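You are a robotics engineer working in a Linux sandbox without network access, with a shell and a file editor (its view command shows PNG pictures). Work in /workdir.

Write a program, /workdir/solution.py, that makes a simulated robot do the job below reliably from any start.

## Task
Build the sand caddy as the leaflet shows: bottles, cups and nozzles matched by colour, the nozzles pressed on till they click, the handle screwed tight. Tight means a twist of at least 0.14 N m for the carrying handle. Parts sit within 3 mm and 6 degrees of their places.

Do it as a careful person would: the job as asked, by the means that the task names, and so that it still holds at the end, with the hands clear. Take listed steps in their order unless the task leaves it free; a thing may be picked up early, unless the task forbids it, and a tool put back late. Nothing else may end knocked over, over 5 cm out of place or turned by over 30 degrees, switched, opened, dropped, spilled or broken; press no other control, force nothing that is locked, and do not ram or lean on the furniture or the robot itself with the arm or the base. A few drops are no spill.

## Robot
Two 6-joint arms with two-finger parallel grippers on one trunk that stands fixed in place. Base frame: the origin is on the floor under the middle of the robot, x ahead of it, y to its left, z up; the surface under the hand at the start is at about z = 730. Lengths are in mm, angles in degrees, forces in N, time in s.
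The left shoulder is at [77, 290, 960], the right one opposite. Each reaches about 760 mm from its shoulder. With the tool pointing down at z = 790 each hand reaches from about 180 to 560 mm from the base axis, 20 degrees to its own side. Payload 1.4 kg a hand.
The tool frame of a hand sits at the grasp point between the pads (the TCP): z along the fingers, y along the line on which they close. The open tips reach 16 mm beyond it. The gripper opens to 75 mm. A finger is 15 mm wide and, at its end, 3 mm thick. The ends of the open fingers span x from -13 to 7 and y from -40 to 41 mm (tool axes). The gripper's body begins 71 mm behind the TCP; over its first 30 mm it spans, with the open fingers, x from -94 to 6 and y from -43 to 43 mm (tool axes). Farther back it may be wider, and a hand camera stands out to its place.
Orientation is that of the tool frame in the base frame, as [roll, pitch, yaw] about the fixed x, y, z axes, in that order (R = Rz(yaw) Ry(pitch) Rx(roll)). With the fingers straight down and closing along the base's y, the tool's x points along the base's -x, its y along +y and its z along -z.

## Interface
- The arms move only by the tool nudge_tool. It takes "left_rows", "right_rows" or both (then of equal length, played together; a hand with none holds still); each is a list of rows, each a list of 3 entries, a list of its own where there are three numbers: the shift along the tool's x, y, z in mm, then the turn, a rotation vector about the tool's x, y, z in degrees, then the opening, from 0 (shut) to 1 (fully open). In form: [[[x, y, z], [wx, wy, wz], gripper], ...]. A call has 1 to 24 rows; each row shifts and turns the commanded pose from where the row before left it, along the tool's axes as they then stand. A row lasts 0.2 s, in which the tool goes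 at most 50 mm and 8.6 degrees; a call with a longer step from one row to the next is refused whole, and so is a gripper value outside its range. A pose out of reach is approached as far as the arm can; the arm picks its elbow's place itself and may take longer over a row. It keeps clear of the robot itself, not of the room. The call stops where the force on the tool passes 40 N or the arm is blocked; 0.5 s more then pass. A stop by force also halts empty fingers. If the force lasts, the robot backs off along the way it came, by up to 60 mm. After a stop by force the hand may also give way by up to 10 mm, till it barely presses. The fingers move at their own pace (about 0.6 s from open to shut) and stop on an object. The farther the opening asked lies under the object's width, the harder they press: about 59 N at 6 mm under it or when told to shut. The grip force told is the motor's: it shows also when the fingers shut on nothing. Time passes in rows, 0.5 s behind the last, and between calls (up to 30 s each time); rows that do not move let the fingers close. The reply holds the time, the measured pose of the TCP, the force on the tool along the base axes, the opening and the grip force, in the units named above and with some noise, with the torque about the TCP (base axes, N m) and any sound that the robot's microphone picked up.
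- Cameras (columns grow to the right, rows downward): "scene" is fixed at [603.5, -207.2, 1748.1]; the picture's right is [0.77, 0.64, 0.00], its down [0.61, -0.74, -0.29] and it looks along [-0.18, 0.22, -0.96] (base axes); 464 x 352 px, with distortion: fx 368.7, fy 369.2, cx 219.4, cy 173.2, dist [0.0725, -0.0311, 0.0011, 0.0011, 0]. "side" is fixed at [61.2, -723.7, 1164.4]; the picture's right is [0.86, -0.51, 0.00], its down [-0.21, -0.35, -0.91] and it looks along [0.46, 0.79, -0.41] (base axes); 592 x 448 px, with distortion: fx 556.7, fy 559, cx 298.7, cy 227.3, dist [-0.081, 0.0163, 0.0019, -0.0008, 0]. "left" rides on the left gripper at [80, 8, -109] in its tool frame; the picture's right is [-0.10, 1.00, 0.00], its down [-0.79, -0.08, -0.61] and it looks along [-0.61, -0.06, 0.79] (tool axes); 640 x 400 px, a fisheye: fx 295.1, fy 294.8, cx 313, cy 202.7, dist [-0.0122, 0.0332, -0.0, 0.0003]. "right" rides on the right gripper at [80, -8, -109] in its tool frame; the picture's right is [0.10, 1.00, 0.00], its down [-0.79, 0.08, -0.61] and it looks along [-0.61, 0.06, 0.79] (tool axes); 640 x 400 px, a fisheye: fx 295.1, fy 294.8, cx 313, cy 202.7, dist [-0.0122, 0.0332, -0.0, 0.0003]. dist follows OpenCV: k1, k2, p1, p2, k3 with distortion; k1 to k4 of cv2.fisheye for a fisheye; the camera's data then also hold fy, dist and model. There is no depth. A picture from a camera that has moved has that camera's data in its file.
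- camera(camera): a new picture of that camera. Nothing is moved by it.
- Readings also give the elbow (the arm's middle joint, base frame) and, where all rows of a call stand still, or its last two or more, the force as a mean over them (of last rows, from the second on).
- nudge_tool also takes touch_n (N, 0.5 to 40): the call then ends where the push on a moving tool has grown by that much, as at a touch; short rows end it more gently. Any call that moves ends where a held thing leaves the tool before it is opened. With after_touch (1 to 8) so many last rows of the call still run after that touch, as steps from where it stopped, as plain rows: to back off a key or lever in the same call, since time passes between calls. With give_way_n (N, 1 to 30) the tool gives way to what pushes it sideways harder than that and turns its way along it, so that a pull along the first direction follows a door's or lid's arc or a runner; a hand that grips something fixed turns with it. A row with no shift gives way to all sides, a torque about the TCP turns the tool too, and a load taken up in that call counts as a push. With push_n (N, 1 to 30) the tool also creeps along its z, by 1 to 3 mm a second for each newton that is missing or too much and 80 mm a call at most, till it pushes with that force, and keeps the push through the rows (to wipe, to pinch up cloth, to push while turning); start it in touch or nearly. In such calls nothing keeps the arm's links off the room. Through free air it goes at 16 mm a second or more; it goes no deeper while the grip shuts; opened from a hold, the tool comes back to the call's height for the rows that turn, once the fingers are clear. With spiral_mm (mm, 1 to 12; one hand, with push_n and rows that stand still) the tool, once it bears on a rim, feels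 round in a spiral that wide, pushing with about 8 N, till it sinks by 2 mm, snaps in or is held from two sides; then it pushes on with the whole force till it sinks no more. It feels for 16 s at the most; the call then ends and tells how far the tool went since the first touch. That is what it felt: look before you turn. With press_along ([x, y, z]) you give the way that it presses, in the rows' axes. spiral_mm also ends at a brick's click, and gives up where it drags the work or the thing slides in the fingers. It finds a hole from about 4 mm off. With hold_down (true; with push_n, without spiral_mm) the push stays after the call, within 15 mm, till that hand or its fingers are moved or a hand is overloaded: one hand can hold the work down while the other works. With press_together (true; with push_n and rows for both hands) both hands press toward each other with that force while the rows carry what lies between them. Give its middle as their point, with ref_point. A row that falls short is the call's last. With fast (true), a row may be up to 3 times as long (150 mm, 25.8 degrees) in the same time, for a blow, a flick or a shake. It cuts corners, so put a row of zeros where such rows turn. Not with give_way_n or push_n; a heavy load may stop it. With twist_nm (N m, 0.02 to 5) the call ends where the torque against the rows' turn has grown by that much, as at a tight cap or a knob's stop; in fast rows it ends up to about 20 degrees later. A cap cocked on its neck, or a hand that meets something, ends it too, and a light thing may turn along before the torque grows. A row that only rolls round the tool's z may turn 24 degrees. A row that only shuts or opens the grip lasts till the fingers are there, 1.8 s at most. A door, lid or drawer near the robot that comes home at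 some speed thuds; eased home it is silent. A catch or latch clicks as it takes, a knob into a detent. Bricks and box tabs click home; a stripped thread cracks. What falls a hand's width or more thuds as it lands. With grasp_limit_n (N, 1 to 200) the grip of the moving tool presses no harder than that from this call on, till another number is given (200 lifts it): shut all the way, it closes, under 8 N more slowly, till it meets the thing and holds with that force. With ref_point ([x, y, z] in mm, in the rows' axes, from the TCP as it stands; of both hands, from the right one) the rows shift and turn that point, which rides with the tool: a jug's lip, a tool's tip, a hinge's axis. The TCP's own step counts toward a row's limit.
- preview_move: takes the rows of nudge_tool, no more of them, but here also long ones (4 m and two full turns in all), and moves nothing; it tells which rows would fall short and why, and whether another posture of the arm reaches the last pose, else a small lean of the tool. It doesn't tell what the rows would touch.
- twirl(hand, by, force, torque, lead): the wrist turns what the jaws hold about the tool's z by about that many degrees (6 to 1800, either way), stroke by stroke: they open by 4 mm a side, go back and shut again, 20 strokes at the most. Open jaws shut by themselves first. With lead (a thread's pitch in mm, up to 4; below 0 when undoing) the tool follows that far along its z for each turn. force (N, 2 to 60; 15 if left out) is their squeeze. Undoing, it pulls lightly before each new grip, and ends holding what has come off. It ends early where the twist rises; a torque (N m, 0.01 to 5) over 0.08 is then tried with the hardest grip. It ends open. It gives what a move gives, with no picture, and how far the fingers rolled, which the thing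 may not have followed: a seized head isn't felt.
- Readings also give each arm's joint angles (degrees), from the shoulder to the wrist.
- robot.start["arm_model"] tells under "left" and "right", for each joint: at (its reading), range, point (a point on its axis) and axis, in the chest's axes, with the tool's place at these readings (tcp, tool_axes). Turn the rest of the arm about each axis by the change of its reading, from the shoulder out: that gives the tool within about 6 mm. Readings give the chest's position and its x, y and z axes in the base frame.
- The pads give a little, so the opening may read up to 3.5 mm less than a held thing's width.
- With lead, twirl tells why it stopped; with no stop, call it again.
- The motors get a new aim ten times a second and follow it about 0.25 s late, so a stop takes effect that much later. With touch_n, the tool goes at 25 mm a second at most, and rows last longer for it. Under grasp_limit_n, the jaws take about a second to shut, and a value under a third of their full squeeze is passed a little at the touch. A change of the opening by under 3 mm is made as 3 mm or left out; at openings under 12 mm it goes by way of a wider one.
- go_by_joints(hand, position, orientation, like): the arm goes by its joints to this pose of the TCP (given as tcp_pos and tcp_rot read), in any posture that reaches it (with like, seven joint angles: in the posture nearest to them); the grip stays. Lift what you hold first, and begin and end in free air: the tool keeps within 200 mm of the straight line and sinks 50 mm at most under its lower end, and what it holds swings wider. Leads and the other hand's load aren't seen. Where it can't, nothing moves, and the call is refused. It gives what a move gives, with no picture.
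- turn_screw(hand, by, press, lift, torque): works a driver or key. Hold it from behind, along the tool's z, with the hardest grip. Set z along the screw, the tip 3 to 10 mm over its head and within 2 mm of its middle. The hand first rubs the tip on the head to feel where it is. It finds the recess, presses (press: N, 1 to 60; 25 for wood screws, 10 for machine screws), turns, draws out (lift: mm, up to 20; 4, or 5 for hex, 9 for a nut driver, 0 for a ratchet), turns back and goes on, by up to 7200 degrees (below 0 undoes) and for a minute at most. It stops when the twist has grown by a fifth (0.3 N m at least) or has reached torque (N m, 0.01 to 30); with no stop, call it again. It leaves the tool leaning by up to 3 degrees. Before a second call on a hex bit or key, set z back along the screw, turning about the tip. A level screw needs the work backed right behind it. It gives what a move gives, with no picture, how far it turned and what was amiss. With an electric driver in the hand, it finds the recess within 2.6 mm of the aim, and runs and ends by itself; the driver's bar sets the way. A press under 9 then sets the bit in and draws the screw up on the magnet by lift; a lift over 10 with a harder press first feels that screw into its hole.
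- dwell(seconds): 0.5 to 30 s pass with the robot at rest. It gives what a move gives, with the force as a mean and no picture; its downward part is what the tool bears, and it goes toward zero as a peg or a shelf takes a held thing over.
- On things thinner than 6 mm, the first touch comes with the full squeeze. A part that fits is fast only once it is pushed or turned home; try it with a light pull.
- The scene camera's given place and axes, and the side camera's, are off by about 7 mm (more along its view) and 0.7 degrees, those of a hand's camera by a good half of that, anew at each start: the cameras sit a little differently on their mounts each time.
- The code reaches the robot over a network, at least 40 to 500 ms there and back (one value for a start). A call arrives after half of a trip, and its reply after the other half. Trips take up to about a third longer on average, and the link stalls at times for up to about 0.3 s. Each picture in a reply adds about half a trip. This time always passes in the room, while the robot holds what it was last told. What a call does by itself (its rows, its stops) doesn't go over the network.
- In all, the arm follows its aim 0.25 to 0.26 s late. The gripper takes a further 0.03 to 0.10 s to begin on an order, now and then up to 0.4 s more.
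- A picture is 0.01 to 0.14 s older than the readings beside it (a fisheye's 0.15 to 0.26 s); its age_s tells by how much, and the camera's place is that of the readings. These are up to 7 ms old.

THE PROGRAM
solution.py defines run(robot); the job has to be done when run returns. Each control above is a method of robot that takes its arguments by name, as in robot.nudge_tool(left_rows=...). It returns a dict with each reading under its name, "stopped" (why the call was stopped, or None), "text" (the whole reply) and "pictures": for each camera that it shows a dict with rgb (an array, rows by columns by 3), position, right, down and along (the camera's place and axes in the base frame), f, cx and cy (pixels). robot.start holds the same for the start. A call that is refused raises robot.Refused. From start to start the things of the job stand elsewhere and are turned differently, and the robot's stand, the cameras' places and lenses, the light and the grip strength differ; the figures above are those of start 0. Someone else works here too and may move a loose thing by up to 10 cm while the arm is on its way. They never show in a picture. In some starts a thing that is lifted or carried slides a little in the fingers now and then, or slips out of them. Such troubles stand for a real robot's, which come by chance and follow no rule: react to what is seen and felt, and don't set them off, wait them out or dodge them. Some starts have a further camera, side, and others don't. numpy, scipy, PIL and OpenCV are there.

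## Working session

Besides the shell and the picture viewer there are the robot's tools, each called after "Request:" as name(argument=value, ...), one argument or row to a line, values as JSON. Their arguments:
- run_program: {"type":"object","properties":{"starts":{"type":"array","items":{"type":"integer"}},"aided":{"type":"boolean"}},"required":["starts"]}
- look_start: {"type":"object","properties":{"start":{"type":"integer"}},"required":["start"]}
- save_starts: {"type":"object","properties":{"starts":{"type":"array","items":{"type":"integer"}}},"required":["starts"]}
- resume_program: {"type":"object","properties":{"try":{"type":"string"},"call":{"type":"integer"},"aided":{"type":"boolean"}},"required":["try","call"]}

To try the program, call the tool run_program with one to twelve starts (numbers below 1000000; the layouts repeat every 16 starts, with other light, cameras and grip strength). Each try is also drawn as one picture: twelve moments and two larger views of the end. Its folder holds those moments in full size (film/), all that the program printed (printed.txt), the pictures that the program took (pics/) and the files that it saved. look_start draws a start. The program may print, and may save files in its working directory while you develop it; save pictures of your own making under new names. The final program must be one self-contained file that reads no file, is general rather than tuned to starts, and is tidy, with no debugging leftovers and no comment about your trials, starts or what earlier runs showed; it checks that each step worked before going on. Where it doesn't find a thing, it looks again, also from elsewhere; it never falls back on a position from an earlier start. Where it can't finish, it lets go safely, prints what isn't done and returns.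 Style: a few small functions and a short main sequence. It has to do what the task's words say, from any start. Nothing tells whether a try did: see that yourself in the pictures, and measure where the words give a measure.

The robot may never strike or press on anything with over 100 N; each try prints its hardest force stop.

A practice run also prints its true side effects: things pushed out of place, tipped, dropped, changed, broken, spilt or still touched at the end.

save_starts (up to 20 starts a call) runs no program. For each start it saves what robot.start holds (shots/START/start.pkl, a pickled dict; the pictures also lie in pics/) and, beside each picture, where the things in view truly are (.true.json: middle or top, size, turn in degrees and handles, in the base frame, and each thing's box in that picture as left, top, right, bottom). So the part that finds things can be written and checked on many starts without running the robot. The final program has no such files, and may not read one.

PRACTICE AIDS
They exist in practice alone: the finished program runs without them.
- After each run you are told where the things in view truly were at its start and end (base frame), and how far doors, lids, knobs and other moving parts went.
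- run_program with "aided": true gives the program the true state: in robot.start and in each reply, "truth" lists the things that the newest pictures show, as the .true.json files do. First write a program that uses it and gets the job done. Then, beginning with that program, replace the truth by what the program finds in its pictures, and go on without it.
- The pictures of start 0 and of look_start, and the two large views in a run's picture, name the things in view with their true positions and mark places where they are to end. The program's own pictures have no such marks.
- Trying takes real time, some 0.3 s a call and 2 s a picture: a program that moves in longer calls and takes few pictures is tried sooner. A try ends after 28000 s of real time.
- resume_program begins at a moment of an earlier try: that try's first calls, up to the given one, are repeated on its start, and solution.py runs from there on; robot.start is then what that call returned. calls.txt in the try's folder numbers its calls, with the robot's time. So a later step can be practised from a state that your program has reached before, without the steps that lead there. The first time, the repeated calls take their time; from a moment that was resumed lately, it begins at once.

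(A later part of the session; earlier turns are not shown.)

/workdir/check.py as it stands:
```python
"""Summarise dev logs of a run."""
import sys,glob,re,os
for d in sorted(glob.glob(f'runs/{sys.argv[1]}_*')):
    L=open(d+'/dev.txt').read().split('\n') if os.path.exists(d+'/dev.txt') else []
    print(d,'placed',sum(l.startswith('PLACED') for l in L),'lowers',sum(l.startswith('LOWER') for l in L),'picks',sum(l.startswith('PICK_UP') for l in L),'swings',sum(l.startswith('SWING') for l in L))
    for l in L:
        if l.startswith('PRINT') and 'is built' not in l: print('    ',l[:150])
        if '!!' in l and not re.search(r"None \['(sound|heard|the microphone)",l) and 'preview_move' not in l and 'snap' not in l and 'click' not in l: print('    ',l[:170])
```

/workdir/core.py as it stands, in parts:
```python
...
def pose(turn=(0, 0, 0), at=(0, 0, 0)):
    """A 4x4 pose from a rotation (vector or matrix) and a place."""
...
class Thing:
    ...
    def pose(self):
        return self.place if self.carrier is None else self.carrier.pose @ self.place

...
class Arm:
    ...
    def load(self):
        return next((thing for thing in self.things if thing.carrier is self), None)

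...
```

```bash
cd /workdir && cat > t51.py <<'EOF'
import glob,re,sys,numpy as np
for pat in sys.argv[1:]:
  for d in sorted(glob.glob(f'runs/{pat}_*/dev.txt')):
    out=[]
    for l in open(d):
        m=re.match(r'   fit \d+ call (\d+) (.*?):(\S+) (.*?) moved \[(.*?)\]',l)
        if m and m[4] and m[2]!='foot':
            v=np.array(m[5].split(),float)
            if len(v) in (8,10) and (abs(v[0])>4 or abs(v[2])>2.5 or abs(v[4])>4 or float(m[3])<0.55): out.append(f'{m[2]}@{m[1]} s={m[3]} {v[:5].round(1)}')
    if out: print(d[5:-8],*out[:4],len(out),sep=' | ')
EOF
python3 t51.py 038 039 | cut -c1-330
```

```text
038_start201 | red bottle@245 s=0.49 [-0.4 -0.   0.8 -0.1 -0.1] | 1
038_start202 | blue bottle@142 s=0.47 [ 0.1 -0.1 -0.7 -0.3  0. ] | 1
038_start203 | purple bottle@109 s=0.32 [ 0.2  0.1 -0.   0.7 -0.4] | red bottle@254 s=0.20 [ 0.7  0.3 -0.   0.5 -0.3] | red bottle@257 s=0.53 [-0.2 -0.   0.1  0.   0.2] | 3
038_start206 | blue bottle@158 s=0.33 [-2.4 -0.1 -0.7  0.  -1.6] | blue bottle@161 s=0.42 [ 0.6  0.2  0.1 -0.4  0. ] | blue bottle@204 s=0.53 [-0.  -0.1 -0.4 -0.1  0.5] | 3
038_start208 | blue bottle@144 s=0.39 [-0.4  0.3 -0.   0.5 -1.3] | 1
039_start217 | purple bottle@107 s=0.49 [-0.9 -0.  -0.2 -0.1 -0.8] | purple bottle@110 s=0.49 [-0.2  0.2 -0.   0.6  0.3] | 2
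039_start218 | blue bottle@184 s=0.37 [ 1.4 -0.1 -0.1 -0.3 -0.2] | 1
039_start219 | purple nozzle@358 s=0.50 [ 1.6 -0.   0.7 -0.   0.6] | 1
039_start221 | green bottle@179 s=0.26 [-1.5  0.  -0.1  0.3  0.7] | 1
039_start222 | blue bottle@166 s=0.46 [-0.2 -0.  -1.  -0.1  0.5] | 1
```

Request:
run_program(
  starts=[1,7000,7001,7002,7003,7004,7005,7006,7007,7008,7009,7010],
  aided=true,
)

```text
start 1: the program ran to its end; ended at 752 s after 556 calls; force stops 0; side effects: none; picture: runs/040_start1/film.png
truly, at the start (base frame, mm): caddy foot middle [526.0, -56.0, 747.0], turned 85.0 degrees; red sand bottle middle [562.0, 167.0, 772.0], turned -137.0 degrees; yellow sand bottle middle [551.0, 354.0, 772.0], turned -62.0 degrees; green sand bottle middle [558.0, 261.0, 772.0], turned -87.0 degrees; blue sand bottle middle [453.0, 319.0, 772.0], turned 74.0 degrees; purple sand bottle middle [475.0, 210.0, 772.0], turned -62.0 degrees; red nozzle middle [553.0, -314.0, 749.0], turned -90.0 degrees; yellow nozzle middle [467.0, -401.0, 749.0], turned -90.0 degrees; green nozzle middle [468.0, -231.0, 749.0], turned -90.0 degrees; blue nozzle middle [469.0, -315.0, 749.0], turned -90.0 degrees; purple nozzle middle [551.0, -229.0, 749.0], turned -90.0 degrees; carrying handle middle [553.0, -409.0, 812.0], turned -90.0 degrees; nozzle tray middle [513.0, -319.0, 738.0], turned -90.0 degrees; bottle tray middle [516.0, 258.0, 737.0], turned -87.0 degrees
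truly, at the end (base frame, mm): caddy foot middle [316.0, -26.0, 747.0], turned 83.0 degrees; red sand bottle middle [372.0, -34.0, 782.0], turned -168.0 degrees; yellow sand bottle middle [339.0, 25.0, 782.0], turned -92.0 degrees; green sand bottle middle [275.0, 10.0, 782.0], turned -152.0 degrees; blue sand bottle middle [267.0, -54.0, 782.0], turned -27.0 degrees; purple sand bottle middle [327.0, -81.0, 782.0], turned -104.0 degrees; red nozzle middle [372.0, -34.0, 827.0], turned 33.0 degrees; yellow nozzle middle [339.0, 25.0, 827.0], turned -27.0 degrees; green nozzle middle [275.0, 10.0, 827.0], turned -44.0 degrees; blue nozzle middle [267.0, -54.0, 827.0], turned -17.0 degrees; purple nozzle middle [327.0, -81.0, 827.0], turned -62.0 degrees; carrying handle middle [316.0, -26.0, 829.0], turned -30.0 degrees; nozzle tray middle [513.0, -319.0, 738.0], turned -90.0 degrees; bottle tray middle [516.0, 258.0, 737.0], turned -87.0 degrees
The sand caddy is built.

start 7000: the program ran to its end; ended at 949 s after 500 calls; force stops 0; side effects: caddy bottle purple is still touched; picture: runs/040_start7000/film.png
truly, at the start (base frame, mm): caddy foot middle [464.0, 32.0, 747.0], turned 7.0 degrees; red sand bottle middle [484.0, 225.0, 772.0], turned -144.0 degrees; yellow sand bottle middle [499.0, 413.0, 772.0], turned -69.0 degrees; green sand bottle middle [494.0, 319.0, 772.0], turned -94.0 degrees; blue sand bottle middle [431.0, 394.0, 772.0], turned -137.0 degrees; purple sand bottle middle [404.0, 280.0, 772.0], turned -69.0 degrees; red nozzle middle [487.0, -248.0, 749.0], turned -89.0 degrees; yellow nozzle middle [403.0, -337.0, 749.0], turned -89.0 degrees; green nozzle middle [400.0, -167.0, 749.0], turned -89.0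 degrees; blue nozzle middle [403.0, -251.0, 749.0], turned -89.0 degrees; purple nozzle middle [483.0, -163.0, 749.0], turned -89.0 degrees; carrying handle middle [490.0, -343.0, 812.0], turned -89.0 degrees; nozzle tray middle [447.0, -254.0, 738.0], turned -89.0 degrees; bottle tray middle [452.0, 322.0, 737.0], turned -94.0 degrees; batik mat middle [681.0, -292.0, 754.0], its own corners [[761.0, -251.0, 731.0], [679.0, -390.0, 733.0], [738.0, -340.0, 754.0], [622.0, -224.0, 731.0]], 22% lying open; caddy leaflet middle [696.0, 30.0, 863.0], turned -91.0 degrees
truly, at the end (base frame, mm): caddy foot middle [313.0, 29.0, 747.0], turned 2.0 degrees; red sand bottle middle [484.0, 225.0, 772.0], turned -144.0 degrees; yellow sand bottle middle [499.0, 413.0, 772.0], turned -69.0 degrees; green sand bottle middle [494.0, 319.0, 772.0], turned -94.0 degrees; blue sand bottle middle [431.0, 394.0, 772.0], turned -137.0 degrees; purple sand bottle middle [298.0, 338.0, 921.0], turned -57.0 degrees; red nozzle middle [487.0, -248.0, 749.0], turned -89.0 degrees; yellow nozzle middle [403.0, -337.0, 749.0], turned -89.0 degrees; green nozzle middle [400.0, -167.0, 749.0], turned -89.0 degrees; blue nozzle middle [403.0, -251.0, 749.0], turned -89.0 degrees; purple nozzle middle [483.0, -163.0, 749.0], turned -89.0 degrees; carrying handle middle [490.0, -343.0, 812.0], turned -89.0 degrees; bottle tray middle [452.0, 322.0, 737.0], turned -94.0 degrees; nozzle tray middle [447.0, -254.0, 738.0], turned -89.0 degrees; batik mat middle [681.0, -292.0, 754.0], its own corners [[761.0, -251.0, 731.0], [679.0, -390.0, 733.0], [738.0, -340.0, 754.0], [622.0, -224.0, 731.0]], 22% lying open
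Trying again: the purple bottle has slipped out of the fingers
Trying again: the purple bottle is nowhere to be seen
Trying again: the purple bottle is nowhere to be seen
Trying again: the purple bottle is nowhere to be seen
Trying again: the purple bottle is nowhere to be seen
Trying again: the purple bottle is nowhere to be seen
Stopped: the purple bottle could not be put on. Not put on: purple bottle, blue bottle, green bottle, yellow bottle, red bottle, purple nozzle, blue nozzle, green nozzle, yellow nozzle, red nozzle, handle.

start 7001: the program ran to its end; ended at 789 s after 585 calls; force stops 0; side effects: none; picture: runs/040_start7001/film.png
truly, at the start (base frame, mm): caddy foot middle [448.0, -19.0, 747.0], turned -60.0 degrees; red sand bottle middle [499.0, 162.0, 772.0], turned -144.0 degrees; yellow sand bottle middle [511.0, 350.0, 772.0], turned -69.0 degrees; green sand bottle middle [507.0, 256.0, 772.0], turned -94.0 degrees; blue sand bottle middle [398.0, 316.0, 772.0], turned 71.0 degrees; purple sand bottle middle [418.0, 215.0, 772.0], turned -69.0 degrees; red nozzle middle [490.0, -303.0, 749.0], turned -94.0 degrees; yellow nozzle middle [399.0, -385.0, 749.0], turned -94.0 degrees; green nozzle middle [411.0, -215.0, 749.0], turned -94.0 degrees; blue nozzle middle [407.0, -299.0, 749.0], turned -94.0 degrees; purple nozzle middle [494.0, -219.0, 749.0], turned -94.0 degrees; carrying handle middle [484.0, -398.0, 812.0], turned -94.0 degrees; bottle tray middle [465.0, 258.0, 737.0], turned -94.0 degrees; teal t-shirt middle [701.0, 345.0, 762.0], its own corners (two of the hem, then the upper outer ends) [[622.0, 340.0, 731.0], [694.0, 349.0, 731.0], [750.0, 247.0, 731.0], [646.0, 422.0, 731.0]], the middle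 of its top edge [785.0, 323.0, 735.0], 20% lying open; nozzle tray middle [450.0, -306.0, 738.0], turned -94.0 degrees
truly, at the end (base frame, mm): caddy foot middle [313.0, 0.0, 747.0], turned -67.0 degrees; red sand bottle middle [262.0, -22.0, 782.0], turned 176.0 degrees; yellow sand bottle middle [318.0, -56.0, 782.0], turned -108.0 degrees; green sand bottle middle [367.0, -13.0, 782.0], turned -133.0 degrees; blue sand bottle middle [341.0, 48.0, 782.0], turned 28.0 degrees; purple sand bottle middle [275.0, 43.0, 782.0], turned -105.0 degrees; red nozzle middle [262.0, -22.0, 827.0], turned -78.0 degrees; yellow nozzle middle [318.0, -56.0, 827.0], turned -36.0 degrees; green nozzle middle [367.0, -13.0, 827.0], turned -63.0 degrees; blue nozzle middle [341.0, 48.0, 827.0], turned -60.0 degrees; purple nozzle middle [275.0, 43.0, 828.0], turned -45.0 degrees; carrying handle middle [313.0, 0.0, 829.0], turned -30.0 degrees; nozzle tray middle [450.0, -306.0, 738.0], turned -94.0 degrees; bottle tray middle [465.0, 258.0, 737.0], turned -94.0 degrees; batik mat middle [680.0, -342.0, 754.0], its own corners [[761.0, -301.0, 731.0], [679.0, -440.0, 733.0], [738.0, -390.0, 754.0], [622.0, -274.0, 731.0]], 22% lying open
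The sand caddy is built.

start 7002: the program ran to its end; ended at 789 s after 567 calls; force stops 0; side effects: none; picture: runs/040_start7002/film.png
truly, at the start (base frame, mm): caddy foot middle [482.0, 63.0, 747.0], turned -88.0 degrees; red sand bottle middle [502.0, 217.0, 772.0], turned -141.0 degrees; yellow sand bottle middle [505.0, 404.0, 772.0], turned -66.0 degrees; green sand bottle middle [505.0, 310.0, 772.0], turned -91.0 degrees; blue sand bottle middle [223.0, 341.0, 768.0], turned 93.0 degrees; purple sand bottle middle [418.0, 266.0, 772.0], turned -66.0 degrees; red nozzle middle [500.0, -277.0, 749.0], turned -94.0 degrees; yellow nozzle middle [408.0, -358.0, 749.0], turned -94.0 degrees; green nozzle middle [420.0, -188.0, 749.0], turned -94.0 degrees; blue nozzle middle [416.0, -272.0, 749.0], turned -94.0 degrees; purple nozzle middle [503.0, -192.0, 749.0], turned -94.0 degrees; carrying handle middle [494.0, -371.0, 812.0], turned -94.0 degrees; bottle tray middle [463.0, 311.0, 737.0], turned -91.0 degrees; nozzle tray middle [460.0, -279.0, 738.0], turned -94.0 degrees; teal t-shirt middle [701.0, 395.0, 762.0], its own corners (two of the hem, then the upper outer ends) [[622.0, 390.0, 731.0], [694.0, 399.0, 731.0], [750.0, 297.0, 731.0], [646.0, 472.0, 731.0]], the middle of its top edge [785.0, 373.0, 735.0], 20% lying open
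truly, at the end (base frame, mm): caddy foot middle [312.0, 30.0, 747.0], turned -85.0 degrees; red sand bottle middle [255.0, 26.0, 782.0], turned 176.0 degrees; yellow sand bottle middle [298.0, -25.0, 782.0], turned -132.0 degrees; green sand bottle middle [359.0, 1.0, 782.0], turned -137.0 degrees; blue sand bottle middle [354.0, 66.0, 782.0], turned 41.0 degrees; purple sand bottle middle [289.0, 81.0, 782.0], turned -104.0 degrees; red nozzle middle [255.0, 26.0, 827.0], turned -76.0 degrees; yellow nozzle middle [298.0, -25.0, 828.0], turned -35.0 degrees; green nozzle middle [359.0, 1.0, 827.0], turned -65.0 degrees; blue nozzle middle [354.0, 66.0, 827.0], turned -66.0 degrees; purple nozzle middle [289.0, 81.0, 827.0], turned -47.0 degrees; carrying handle middle [312.0, 30.0, 829.0], turned -31.0 degrees; nozzle tray middle [460.0, -279.0, 738.0], turned -94.0 degrees; bottle tray middle [463.0, 311.0, 737.0], turned -91.0 degrees; batik mat middle [681.0, -292.0, 754.0], its own corners [[761.0, -251.0, 731.0], [679.0, -390.0, 733.0], [738.0, -340.0, 754.0], [622.0, -224.0, 731.0]], 22% lying open
The sand caddy is built.

start 7003: the program ran to its end; ended at 828 s after 573 calls; force stops 0; side effects: none; picture: runs/040_start7003/film.png
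truly, at the start (base frame, mm): caddy foot middle [492.0, 79.0, 747.0], turned 44.0 degrees; red sand bottle middle [548.0, 270.0, 772.0], turned -136.0 degrees; yellow sand bottle middle [535.0, 458.0, 772.0], turned -61.0 degrees; green sand bottle middle [543.0, 364.0, 772.0], turned -86.0 degrees; blue sand bottle middle [353.0, 439.0, 768.0], turned 173.0 degrees; purple sand bottle middle [461.0, 313.0, 772.0], turned -61.0 degrees; red nozzle middle [554.0, -196.0, 749.0], turned -87.0 degrees; yellow nozzle middle [473.0, -288.0, 749.0], turned -87.0 degrees; green nozzle middle [465.0, -118.0, 749.0], turned -87.0 degrees; blue nozzle middle [470.0, -202.0, 749.0], turned -87.0 degrees; purple nozzle middle [547.0, -112.0, 749.0], turned -87.0 degrees; carrying handle middle [559.0, -291.0, 812.0], turned -87.0 degrees; bottle tray middle [501.0, 361.0, 737.0], turned -86.0 degrees; nozzle tray middle [514.0, -204.0, 738.0], turned -87.0 degrees
truly, at the end (base frame, mm): caddy foot middle [322.0, 39.0, 747.0], turned 47.0 degrees; red sand bottle middle [362.0, 1.0, 782.0], turned 142.0 degrees; yellow sand bottle middle [371.0, 67.0, 782.0], turned -117.0 degrees; green sand bottle middle [311.0, 94.0, 782.0], turned -153.0 degrees; blue sand bottle middle [265.0, 46.0, 782.0], turned 96.0 degrees; purple sand bottle middle [297.0, -12.0, 782.0], turned -115.0 degrees; red nozzle middle [362.0, 1.0, 827.0], turned -112.0 degrees; yellow nozzle middle [371.0, 67.0, 828.0], turned -38.0 degrees; green nozzle middle [311.0, 94.0, 827.0], turned -52.0 degrees; blue nozzle middle [265.0, 46.0, 827.0], turned -60.0 degrees; purple nozzle middle [297.0, -12.0, 828.0], turned -56.0 degrees; carrying handle middle [322.0, 39.0, 829.0], turned -35.0 degrees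; bottle tray middle [501.0, 361.0, 737.0], turned -86.0 degrees; nozzle tray middle [514.0, -204.0, 738.0], turned -87.0 degrees
The sand caddy is built.

start 7004: the program ran to its end; ended at 873 s after 582 calls; force stops 0; side effects: none; picture: runs/040_start7004/film.png
truly, at the start (base frame, mm): caddy foot middle [465.0, 28.0, 747.0], turned -9.0 degrees; red sand bottle middle [503.0, 234.0, 772.0], turned -141.0 degrees; yellow sand bottle middle [507.0, 422.0, 772.0], turned -66.0 degrees; green sand bottle middle [507.0, 328.0, 772.0], turned -91.0 degrees; blue sand bottle middle [418.0, 366.0, 772.0], turned -143.0 degrees; purple sand bottle middle [420.0, 283.0, 772.0], turned -66.0 degrees; red nozzle middle [495.0, -277.0, 749.0], turned -92.0 degrees; yellow nozzle middle [406.0, -361.0, 749.0], turned -92.0 degrees; green nozzle middle [413.0, -191.0, 749.0], turned -92.0 degrees; blue nozzle middle [411.0, -275.0, 749.0], turned -92.0 degrees; purple nozzle middle [496.0, -192.0, 749.0], turned -92.0 degrees; carrying handle middle [492.0, -372.0, 812.0], turned -92.0 degrees; nozzle tray middle [455.0, -281.0, 738.0], turned -92.0 degrees; bottle tray middle [465.0, 329.0, 737.0], turned -91.0 degrees; caddy leaflet middle [680.0, 50.0, 863.0], turned -89.0 degrees; batik mat middle [681.0, -292.0, 754.0], its own corners [[761.0, -251.0, 731.0], [679.0, -390.0, 733.0], [738.0, -340.0, 754.0], [622.0, -224.0, 731.0]], 22% lying open
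truly, at the end (base frame, mm): caddy foot middle [315.0, 15.0, 747.0], turned -8.0 degrees; red sand bottle middle [307.0, -40.0, 782.0], turned 174.0 degrees; yellow sand bottle middle [364.0, -10.0, 782.0], turned -126.0 degrees; green sand bottle middle [353.0, 55.0, 782.0], turned -134.0 degrees; blue sand bottle middle [290.0, 64.0, 782.0], turned 162.0 degrees; purple sand bottle middle [260.0, 6.0, 782.0], turned -118.0 degrees; red nozzle middle [307.0, -40.0, 827.0], turned -87.0 degrees; yellow nozzle middle [364.0, -10.0, 827.0], turned -36.0 degrees; green nozzle middle [353.0, 55.0, 827.0], turned -58.0 degrees; blue nozzle middle [290.0, 64.0, 827.0], turned -38.0 degrees; purple nozzle middle [260.0, 6.0, 827.0], turned -47.0 degrees; carrying handle middle [315.0, 15.0, 829.0], turned -30.0 degrees; nozzle tray middle [455.0, -281.0, 738.0], turned -92.0 degrees; bottle tray middle [465.0, 329.0, 737.0], turned -91.0 degrees; batik mat middle [681.0, -292.0, 754.0], its own corners [[761.0, -251.0, 731.0], [679.0, -390.0, 733.0], [738.0, -340.0, 754.0], [622.0, -224.0, 731.0]], 22% lying open
The sand caddy is built.

start 7005: the program ran to its end; ended at 924 s after 601 calls; force stops 0; side effects: none; picture: runs/040_start7005/film.png
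truly, at the start (base frame, mm): caddy foot middle [446.0, -69.0, 747.0], turned 55.0 degrees; red sand bottle middle [501.0, 116.0, 772.0], turned -140.0 degrees; yellow sand bottle middle [500.0, 304.0, 772.0], turned -65.0 degrees; green sand bottle middle [503.0, 210.0, 772.0], turned -90.0 degrees; blue sand bottle middle [352.0, 256.0, 768.0], turned 27.0 degrees; purple sand bottle middle [417.0, 164.0, 772.0], turned -65.0 degrees; red nozzle middle [487.0, -366.0, 749.0], turned -88.0 degrees; yellow nozzle middle [404.0, -455.0, 749.0], turned -88.0 degrees; green nozzle middle [399.0, -286.0, 749.0], turned -88.0 degrees; blue nozzle middle [403.0, -369.0, 749.0], turned -88.0 degrees; purple nozzle middle [482.0, -281.0, 749.0], turned -88.0 degrees; carrying handle middle [490.0, -461.0, 812.0], turned -88.0 degrees; nozzle tray middle [447.0, -372.0, 738.0], turned -88.0 degrees; bottle tray middle [461.0, 210.0, 737.0], turned -90.0 degrees
truly, at the end (base frame, mm): caddy foot middle [317.0, -33.0, 747.0], turned 56.0 degrees; red sand bottle middle [362.0, -65.0, 782.0], turned 152.0 degrees; yellow sand bottle middle [360.0, 1.0, 782.0], turned -110.0 degrees; green sand bottle middle [297.0, 20.0, 782.0], turned -129.0 degrees; blue sand bottle middle [260.0, -35.0, 782.0], turned -24.0 degrees; purple sand bottle middle [301.0, -88.0, 782.0], turned -102.0 degrees; red nozzle middle [362.0, -65.0, 827.0], turned -101.0 degrees; yellow nozzle middle [360.0, 1.0, 827.0], turned -37.0 degrees; green nozzle middle [297.0, 20.0, 827.0], turned -35.0 degrees; blue nozzle middle [260.0, -35.0, 827.0], turned 75.0 degrees; purple nozzle middle [301.0, -88.0, 827.0], turned -49.0 degrees; carrying handle middle [317.0, -33.0, 829.0], turned -21.0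 degrees; nozzle tray middle [447.0, -372.0, 738.0], turned -88.0 degrees; bottle tray middle [461.0, 210.0, 737.0], turned -90.0 degrees; batik mat middle [680.0, -392.0, 754.0], its own corners [[761.0, -351.0, 731.0], [679.0, -490.0, 733.0], [738.0, -440.0, 754.0], [622.0, -324.0, 731.0]], 22% lying open
The sand caddy is built.

start 7006: the program ran to its end; ended at 823 s after 575 calls; force stops 0; side effects: none; picture: runs/040_start7006/film.png
truly, at the start (base frame, mm): caddy foot middle [449.0, -41.0, 747.0], turned 151.0 degrees; red sand bottle middle [503.0, 157.0, 772.0], turned -140.0 degrees; yellow sand bottle middle [505.0, 345.0, 772.0], turned -65.0 degrees; green sand bottle middle [506.0, 251.0, 772.0], turned -90.0 degrees; blue sand bottle middle [227.0, 301.0, 768.0], turned -118.0 degrees; purple sand bottle middle [420.0, 206.0, 772.0], turned -65.0 degrees; red nozzle middle [489.0, -320.0, 749.0], turned -88.0 degrees; yellow nozzle middle [406.0, -410.0, 749.0], turned -88.0 degrees; green nozzle middle [401.0, -240.0, 749.0], turned -88.0 degrees; blue nozzle middle [405.0, -324.0, 749.0], turned -88.0 degrees; purple nozzle middle [483.0, -235.0, 749.0], turned -88.0 degrees; carrying handle middle [492.0, -415.0, 812.0], turned -88.0 degrees; nozzle tray middle [449.0, -327.0, 738.0], turned -88.0 degrees; bottle tray middle [464.0, 252.0, 737.0], turned -90.0 degrees; caddy leaflet middle [695.0, -20.0, 863.0], turned -88.0 degrees; batik mat middle [680.0, -342.0, 754.0], its own corners [[761.0, -301.0, 731.0], [679.0, -440.0, 733.0], [738.0, -390.0, 754.0], [622.0, -274.0, 731.0]], 22% lying open
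truly, at the end (base frame, mm): caddy foot middle [316.0, -29.0, 747.0], turned 152.0 degrees; red sand bottle middle [341.0, 20.0, 782.0], turned -168.0 degrees; yellow sand bottle middle [275.0, 11.0, 782.0], turned -164.0 degrees; green sand bottle middle [264.0, -54.0, 782.0], turned 176.0 degrees; blue sand bottle middle [323.0, -84.0, 782.0], turned 83.0 degrees; purple sand bottle middle [371.0, -39.0, 782.0], turned -100.0 degrees; red nozzle middle [341.0, 20.0, 828.0], turned -76.0 degrees; yellow nozzle middle [275.0, 11.0, 827.0], turned -15.0 degrees; green nozzle middle [264.0, -54.0, 827.0], turned -47.0 degrees; blue nozzle middle [323.0, -84.0, 827.0], turned -24.0 degrees; purple nozzle middle [371.0, -39.0, 827.0], turned -56.0 degrees; carrying handle middle [316.0, -29.0, 829.0], turned -25.0 degrees; nozzle tray middle [449.0, -327.0, 738.0], turned -88.0 degrees; bottle tray middle [464.0, 252.0, 737.0], turned -90.0 degrees; batik mat middle [680.0, -342.0, 754.0], its own corners [[761.0, -301.0, 731.0], [679.0, -440.0, 733.0], [738.0, -390.0, 754.0], [622.0, -274.0, 731.0]], 22% lying open
The sand caddy is built.

start 7007: the program ran to its end; ended at 839 s after 555 calls; force stops 0; side effects: none; picture: runs/040_start7007/film.png
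truly, at the start (base frame, mm): caddy foot middle [458.0, 30.0, 747.0], turned -95.0 degrees; red sand bottle middle [503.0, 227.0, 772.0], turned -140.0 degrees; yellow sand bottle middle [503.0, 415.0, 772.0], turned -65.0 degrees; green sand bottle middle [505.0, 321.0, 772.0], turned -90.0 degrees; blue sand bottle middle [285.0, 365.0, 768.0], turned 141.0 degrees; purple sand bottle middle [419.0, 275.0, 772.0], turned -65.0 degrees; red nozzle middle [483.0, -258.0, 749.0], turned -98.0 degrees; yellow nozzle middle [385.0, -332.0, 749.0], turned -98.0 degrees; green nozzle middle [410.0, -164.0, 749.0], turned -98.0 degrees; blue nozzle middle [399.0, -247.0, 749.0], turned -98.0 degrees; purple nozzle middle [492.0, -173.0, 749.0], turned -98.0 degrees; carrying handle middle [469.0, -352.0, 812.0], turned -98.0 degrees; bottle tray middle [463.0, 321.0, 737.0], turned -90.0 degrees; nozzle tray middle [442.0, -257.0, 738.0], turned -98.0 degrees; caddy leaflet middle [731.0, 48.0, 863.0], turned -100.0 degrees
truly, at the end (base frame, mm): caddy foot middle [319.0, 20.0, 747.0], turned -94.0 degrees; red sand bottle middle [262.0, 22.0, 782.0], turned 154.0 degrees; yellow sand bottle middle [298.0, -33.0, 782.0], turned -135.0 degrees; green sand bottle middle [362.0, -16.0, 782.0], turned -140.0 degrees; blue sand bottle middle [366.0, 49.0, 782.0], turned 65.0 degrees; purple sand bottle middle [305.0, 74.0, 782.0], turned -105.0 degrees; red nozzle middle [262.0, 22.0, 827.0], turned -87.0 degrees; yellow nozzle middle [298.0, -33.0, 827.0], turned -45.0 degrees; green nozzle middle [362.0, -16.0, 827.0], turned -76.0 degrees; blue nozzle middle [366.0, 49.0, 827.0], turned -78.0 degrees; purple nozzle middle [305.0, 74.0, 827.0], turned -57.0 degrees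; carrying handle middle [319.0, 20.0, 829.0], turned -41.0 degrees; bottle tray middle [463.0, 321.0, 737.0], turned -90.0 degrees; nozzle tray middle [442.0, -257.0, 738.0], turned -98.0 degrees; teal t-shirt middle [701.0, 395.0, 762.0], its own corners (two of the hem, then the upper outer ends) [[622.0, 390.0, 731.0], [694.0, 399.0, 731.0], [750.0, 297.0, 731.0], [646.0, 472.0, 731.0]], the middle of its top edge [785.0, 373.0, 735.0], 20% lying open
The sand caddy is built.

start 7008: the program ran to its end; ended at 778 s after 585 calls; force stops 0; side effects: none; picture: runs/040_start7008/film.png
truly, at the start (base frame, mm): caddy foot middle [512.0, 38.0, 747.0], turned 28.0 degrees; red sand bottle middle [553.0, 227.0, 772.0], turned -140.0 degrees; yellow sand bottle middle [553.0, 415.0, 772.0], turned -65.0 degrees; green sand bottle middle [555.0, 321.0, 772.0], turned -90.0 degrees; blue sand bottle middle [295.0, 350.0, 768.0], turned 129.0 degrees; purple sand bottle middle [469.0, 275.0, 772.0], turned -65.0 degrees; red nozzle middle [532.0, -252.0, 749.0], turned -94.0 degrees; yellow nozzle middle [440.0, -332.0, 749.0], turned -94.0 degrees; green nozzle middle [454.0, -163.0, 749.0], turned -94.0 degrees; blue nozzle middle [448.0, -247.0, 749.0], turned -94.0 degrees; purple nozzle middle [536.0, -167.0, 749.0], turned -94.0 degrees; carrying handle middle [525.0, -347.0, 812.0], turned -94.0 degrees; bottle tray middle [513.0, 321.0, 737.0], turned -90.0 degrees; nozzle tray middle [492.0, -254.0, 738.0], turned -94.0 degrees
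truly, at the end (base frame, mm): caddy foot middle [318.0, 24.0, 747.0], turned 27.0 degrees; red sand bottle middle [342.0, -26.0, 782.0], turned -140.0 degrees; yellow sand bottle middle [373.0, 32.0, 782.0], turned -118.0 degrees; green sand bottle middle [326.0, 79.0, 782.0], turned -112.0 degrees; blue sand bottle middle [269.0, 49.0, 782.0], turned 48.0 degrees; purple sand bottle middle [277.0, -16.0, 782.0], turned -116.0 degrees; red nozzle middle [342.0, -26.0, 827.0], turned -95.0 degrees; yellow nozzle middle [373.0, 32.0, 827.0], turned -42.0 degrees; green nozzle middle [326.0, 79.0, 827.0], turned -57.0 degrees; blue nozzle middle [269.0, 49.0, 827.0], turned -62.0 degrees; purple nozzle middle [277.0, -16.0, 827.0], turned -56.0 degrees; carrying handle middle [318.0, 24.0, 829.0], turned -36.0 degrees; nozzle tray middle [492.0, -254.0, 738.0], turned -94.0 degrees; bottle tray middle [513.0, 321.0, 737.0], turned -90.0 degrees
The sand caddy is built.

start 7009: the program ran to its end; ended at 1072 s after 583 calls; force stops 0; side effects: caddy bottle green is still touched; picture: runs/040_start7009/film.png
truly, at the start (base frame, mm): caddy foot middle [526.0, -56.0, 747.0], turned 85.0 degrees; red sand bottle middle [562.0, 167.0, 772.0], turned -137.0 degrees; yellow sand bottle middle [551.0, 354.0, 772.0], turned -62.0 degrees; green sand bottle middle [558.0, 261.0, 772.0], turned -87.0 degrees; blue sand bottle middle [453.0, 319.0, 772.0], turned 74.0 degrees; purple sand bottle middle [475.0, 210.0, 772.0], turned -62.0 degrees; red nozzle middle [553.0, -314.0, 749.0], turned -90.0 degrees; yellow nozzle middle [467.0, -401.0, 749.0], turned -90.0 degrees; green nozzle middle [468.0, -231.0, 749.0], turned -90.0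 degrees; blue nozzle middle [469.0, -315.0, 749.0], turned -90.0 degrees; purple nozzle middle [551.0, -229.0, 749.0], turned -90.0 degrees; carrying handle middle [553.0, -409.0, 812.0], turned -90.0 degrees; bottle tray middle [516.0, 258.0, 737.0], turned -87.0 degrees; nozzle tray middle [513.0, -319.0, 738.0], turned -90.0 degrees; caddy leaflet middle [746.0, 4.0, 863.0], turned -90.0 degrees
truly, at the end (base frame, mm): caddy foot middle [317.0, -27.0, 747.0], turned 83.0 degrees; red sand bottle middle [562.0, 167.0, 772.0], turned -137.0 degrees; yellow sand bottle middle [551.0, 354.0, 772.0], turned -62.0 degrees; green sand bottle middle [292.0, 337.0, 920.0], turned -77.0 degrees; blue sand bottle middle [268.0, -54.0, 782.0], turned -27.0 degrees; purple sand bottle middle [327.0, -82.0, 782.0], turned -104.0 degrees; red nozzle middle [553.0, -314.0, 749.0], turned -90.0 degrees; yellow nozzle middle [467.0, -401.0, 749.0], turned -90.0 degrees; green nozzle middle [468.0, -231.0, 749.0], turned -90.0 degrees; blue nozzle middle [469.0, -315.0, 749.0], turned -90.0 degrees; purple nozzle middle [551.0, -229.0, 749.0], turned -90.0 degrees; carrying handle middle [553.0, -409.0, 812.0], turned -90.0 degrees; nozzle tray middle [513.0, -319.0, 738.0], turned -90.0 degrees; bottle tray middle [516.0, 258.0, 737.0], turned -87.0 degrees
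Trying again: the green bottle has slipped out of the fingers
Trying again: the green bottle is nowhere to be seen
Trying again: the green bottle is nowhere to be seen
Trying again: the green bottle is nowhere to be seen
Trying again: the green bottle is nowhere to be seen
Trying again: the green bottle is nowhere to be seen
Stopped: the green bottle could not be put on. Not put on: green bottle, yellow bottle, red bottle, purple nozzle, blue nozzle, green nozzle, yellow nozzle, red nozzle, handle.

start 7010: the program ran to its end; ended at 764 s after 584 calls; force stops 0; side effects: none; picture: runs/040_start7010/film.png
truly, at the start (base frame, mm): caddy foot middle [474.0, 110.0, 747.0], turned -103.0 degrees; red sand bottle middle [499.0, 322.0, 772.0], turned -139.0 degrees; yellow sand bottle middle [495.0, 510.0, 772.0], turned -64.0 degrees; green sand bottle middle [499.0, 416.0, 772.0], turned -89.0 degrees; blue sand bottle middle [438.0, 436.0, 772.0], turned -85.0 degrees; purple sand bottle middle [414.0, 369.0, 772.0], turned -64.0 degrees; red nozzle middle [501.0, -143.0, 749.0], turned -91.0 degrees; yellow nozzle middle [414.0, -229.0, 749.0], turned -91.0 degrees; green nozzle middle [417.0, -59.0, 749.0], turned -91.0 degrees; blue nozzle middle [417.0, -143.0, 749.0], turned -91.0 degrees; purple nozzle middle [500.0, -58.0, 749.0], turned -91.0 degrees; carrying handle middle [500.0, -238.0, 812.0], turned -91.0 degrees; bottle tray middle [457.0, 416.0, 737.0], turned -89.0 degrees; caddy leaflet middle [711.0, 130.0, 863.0], turned -91.0 degrees; nozzle tray middle [461.0, -148.0, 738.0], turned -91.0 degrees
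truly, at the end (base frame, mm): caddy foot middle [318.0, 57.0, 747.0], turned -103.0 degrees; red sand bottle middle [264.0, 70.0, 782.0], turned 169.0 degrees; yellow sand bottle middle [290.0, 9.0, 782.0], turned -162.0 degrees; green sand bottle middle [354.0, 15.0, 782.0], turned -168.0 degrees; blue sand bottle middle [369.0, 80.0, 782.0], turned -120.0 degrees; purple sand bottle middle [312.0, 113.0, 782.0], turned -112.0 degrees; red nozzle middle [264.0, 70.0, 827.0], turned -66.0 degrees; yellow nozzle middle [290.0, 9.0, 827.0], turned -46.0 degrees; green nozzle middle [354.0, 15.0, 827.0], turned -34.0 degrees; blue nozzle middle [369.0, 80.0, 827.0], turned -59.0 degrees; purple nozzle middle [312.0, 113.0, 827.0], turned -58.0 degrees; carrying handle middle [318.0, 57.0, 829.0], turned -41.0 degrees; bottle tray middle [457.0, 416.0, 737.0], turned -89.0 degrees; nozzle tray middle [456.0, -154.0, 738.0], turned -88.0 degrees
The sand caddy is built.
```

```bash
cd /workdir && python3 check.py 040 | grep -v nowhere; for s in 7000 7009; do grep -B7 -A3 "slipped out" runs/040_start$s/dev.txt | cut -c1-200 | sed 's/  */ /g'; done; ls runs/040_start7000/obs | head -30 | tr '\n' ' '; ls runs/040_start7000 runs/040_start7000/pics | head -50 | tr '\n' ' '
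```

```text
runs/040_start1 placed 11 lowers 26 picks 11 swings 31
runs/040_start7000 placed 0 lowers 0 picks 1 swings 0
     PRINT Trying again: the purple bottle has slipped out of the fingers
     PRINT Stopped: the purple bottle could not be put on. Not put on: purple bottle, blue bottle, green bottle, yellow bottle, red bottle, purple nozzle, 
runs/040_start7001 placed 11 lowers 29 picks 11 swings 33
runs/040_start7002 placed 11 lowers 23 picks 11 swings 33
runs/040_start7003 placed 11 lowers 26 picks 12 swings 33
runs/040_start7004 placed 11 lowers 29 picks 12 swings 31
runs/040_start7005 placed 11 lowers 30 picks 12 swings 31
runs/040_start7006 placed 11 lowers 26 picks 11 swings 31
runs/040_start7007 placed 11 lowers 23 picks 11 swings 31
runs/040_start7008 placed 11 lowers 30 picks 11 swings 31
runs/040_start7009 placed 2 lowers 4 picks 3 swings 0
     PRINT Trying again: the green bottle has slipped out of the fingers
     PRINT Stopped: the green bottle could not be put on. Not put on: green bottle, yellow bottle, red bottle, purple nozzle, blue nozzle, green nozzle, ye
runs/040_start7010 placed 11 lowers 28 picks 11 swings 31
 fit 32 call 115 purple bottle:0.61 moved [-2.16 0.6 -0.01] pass [-0.09 -0.02 -0. ] 0.1s
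 fit 33 call 115 blue bottle:0.79 moved [-1.24 -0.63 0.13] pass [-0.04 0.05 0.09] 0.1s
 fit 34 call 115 yellow bottle:0.80 moved [-0.16 -1.59 -0.12] pass [-0. 0.1 -0.08] 0.1s
GRIP purple bottle call 115 left est (array([408.67, 267.57, 771.19]), 0) true ([404.0, 280.0, 772.0], -69.0, 0, [734.0, 811.0])
 glide call 116 t 155.1 to [408.67 267.57 790.69] miss [-2.76 0.1 -1.33] dq [-0.05 0.13 0.25 0.17 -0.16 -0.11] lead [-0.45 0.67 0.4 -0.67 -0.03 -0.09] trim [ 0. -0. -0. 0. 0. 0.]
 glide call 117 t 156.1 to [408.67 267.57 790.69] miss [-0.77 0.39 -1.55] dq [-0.12 0.09 0.29 -0.34 -0.16 -0.11] lead [-0.27 0.33 -0.2 -0.29 0.24 0.1 ] trim [ 0. -0. -0. 0. 0. 0.]
 grip -> True call 118 est (array([408.74, 268.31, 771.19]), 0) true ([404.0, 279.0, 773.0], -69.0, 1, [734.0, 811.0]) tool -5 3
PRINT Trying again: the purple bottle has slipped out of the fingers
 glide call 120 t 162.4 to [300. 329.97 970. ] miss [-1.01 -1.11 -1.87] dq [ 0.4 -0.02 0.45 -0.19 0.3 0.3 ] lead [-0.81 -0.78 0.2 -0.31 -0.76 -0.75] trim [ 0. -0. -0. 0. 0. 0.]
 glide call 121 t 166.0 to [251.55 130. 955. ] miss [-0.27 -0.81 -2.64] dq [ 0.33 0.56 0.1 -0.2 0.21 0.14] lead [ 0.09 0.24 0.52 -0.29 0.31 0.32] trim [ 0. -0. -0. 0. 0. 0.]
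 best of 27 (lean 0) 35 call 123 purple bottle:0.29 moved [8.25 2.36 0.02] pass [ 0.01 -0. 0. ] 0.1s
 glide call 193 t 269.6 to [568.04 249.2 790.87] miss [ 2.06 0.92 -0.74] dq [-0.07 0.27 -0.33 -0.23 0.11 -0.23] lead [-0.34 -0.91 0.03 0.02 -0.17 -0.07] trim [-0. -0.16 -0.12 0.06 -0.05 -0.
 glide call 194 t 270.7 to [568.04 249.2 790.87] miss [ 0.01 1.11 -1.14] dq [-0.07 0.2 -0.12 0.04 0.11 -0.23] lead [-0.19 -1.16 0.34 0.16 -0.34 0.28] trim [ 0.04 -0.28 -0.12 0.17 -0.1 -0.
 grip -> True call 195 est (array([568.07, 249.49, 771.37]), 0) true ([558.0, 261.0, 773.0], -87.0, 1, [734.0, 812.0]) tool -6 12
 glide call 196 t 273.3 to [566.82 249.66 815.1 ] miss [-1.63 -0.02 -3.89] dq [-0.01 0.88 -0.76 0.79 -0.08 -0.01] lead [-0.18 -1.98 0.04 -0.15 0.05 0.28] trim [ 0.06 -0.31 -0.09 0.14 -0.13 0.
 pick_up -> True call 196 est (array([566.14, 249.48, 792.47]), 1) true ([556.0, 261.0, 793.0], -87.0, 1, [754.0, 832.0]) tool -6 11
 glide call 198 t 279.0 to [281.18 0.23 886.23] miss [-3.69 1.5 -3.04] dq [ 0.33 -0.06 0.8 -0.27 0.01 0.35] lead [ 0.09 -0.74 -0.15 -0.23 -0.54 -0.81] trim [ 0. -0. -0. 0. -0. 0.]
 fit 44 call 200 green bottle:0.58 foot:0.94 moved [-1.43 -0.19 1.08 -0.68 -0.62 0.05 -0.09 -0.22] pass [ 0.11 -0. 0.5 ] 0.1s
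PRINT Trying again: the green bottle has slipped out of the fingers
 glide call 203 t 290.4 to [300. 330.08 970. ] miss [-1.99 2.13 0.56] dq [-0.53 -0.16 0. 0.38 0.02 -0.36] lead [ 0.11 -0.64 0.65 -0.72 0.5 0.82] trim [ 0. -0. -0. 0. -0. 0.]
 glide call 204 t 294.6 to [441.55 130. 955. ] miss [-1.26 -0.03 -4.82] dq [ 0.13 0.1 0.98 -0.63 0.15 0.07] lead [ 0.29 -0.18 -0.33 0.13 0.38 0.39] trim [ 0. -0. -0. 0. -0. 0.]
 best of 28 (lean 90) 45 call 206 green bottle:0.30 moved [ 9.61 -12.75 0.12 -0.04 -0.06 -8.98] pass [0.01 0.02 0. ] 0.1s
007.pkl 010.pkl 013.pkl 016.pkl 019.pkl 022.pkl 026.pkl 029.pkl 033.pkl 077.pkl 081.pkl 084.pkl 087.pkl 090.pkl 093.pkl 097.pkl 101.pkl 105.pkl 108.pkl 111.pkl 115.pkl 123.pkl 126.pkl 129.pkl 132.pkl 135.pkl 138.pkl 142.pkl 145.pkl 148.pkl runs/040_start7000: before_purple_bottle.pkl calls.txt dev.txt film film.png fit obs pics printed.txt solution.py  runs/040_start7000/pics: 000_left.json 000_left.png 000_right.json 000_right.png 000_scene.json 000_scene.png 000_side.json 000_side.png 008_left.json 008_left.png 012_left.json 012_left.png 016_left.json 016_left.png 019_left.json 019_left.png 023_left.json 023_left.png 027_left.json 027_left.png 031_left.json 031_left.png 035_left.json 035_left.png 039_left.json 039_left.png 090_left.json 090_left.png 095_right.json 095_right.png 099_right.json 099_right.png 103_right.json 103_right.png 106_right.json 106_right.png 110_right.json 
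```

```bash
cd /workdir && python3 - <<'EOF'
import pickle,cv2,numpy as np,core
ims=[]
for s,n in ((7000,123),(7009,200),(7009,206)):
    arm,pic,truth=pickle.load(open(f'runs/040_start{s}/obs/{n:03d}.pkl','rb'))
    print(s,n,arm.opening,arm.squeeze,arm.pose[:3,3].round(1),[ (k,v['centre'],v['tilt']) for k,v in truth.items() if 'bottle' in k and v['centre'][2]>800])
    ims.append(cv2.imdecode(pic['jpg'],1))
cv2.imwrite('pics/m.png',np.vstack([np.hstack(ims[:2]),np.hstack([ims[2],0*ims[2]])]))
EOF
```

```text
7000 123 16.7 53.5 [251.3 129.2 952.3] [('purple sand bottle', [247.0, 143.0, 905.0], 2)]
7009 200 32.3 56.9 [277.4   1.7 883.2] [('green sand bottle', [271.0, 12.0, 864.0], 1)]
7009 206 16.5 56.9 [440.3 129.9 950.1] [('green sand bottle', [429.0, 141.0, 903.0], 6)]
```

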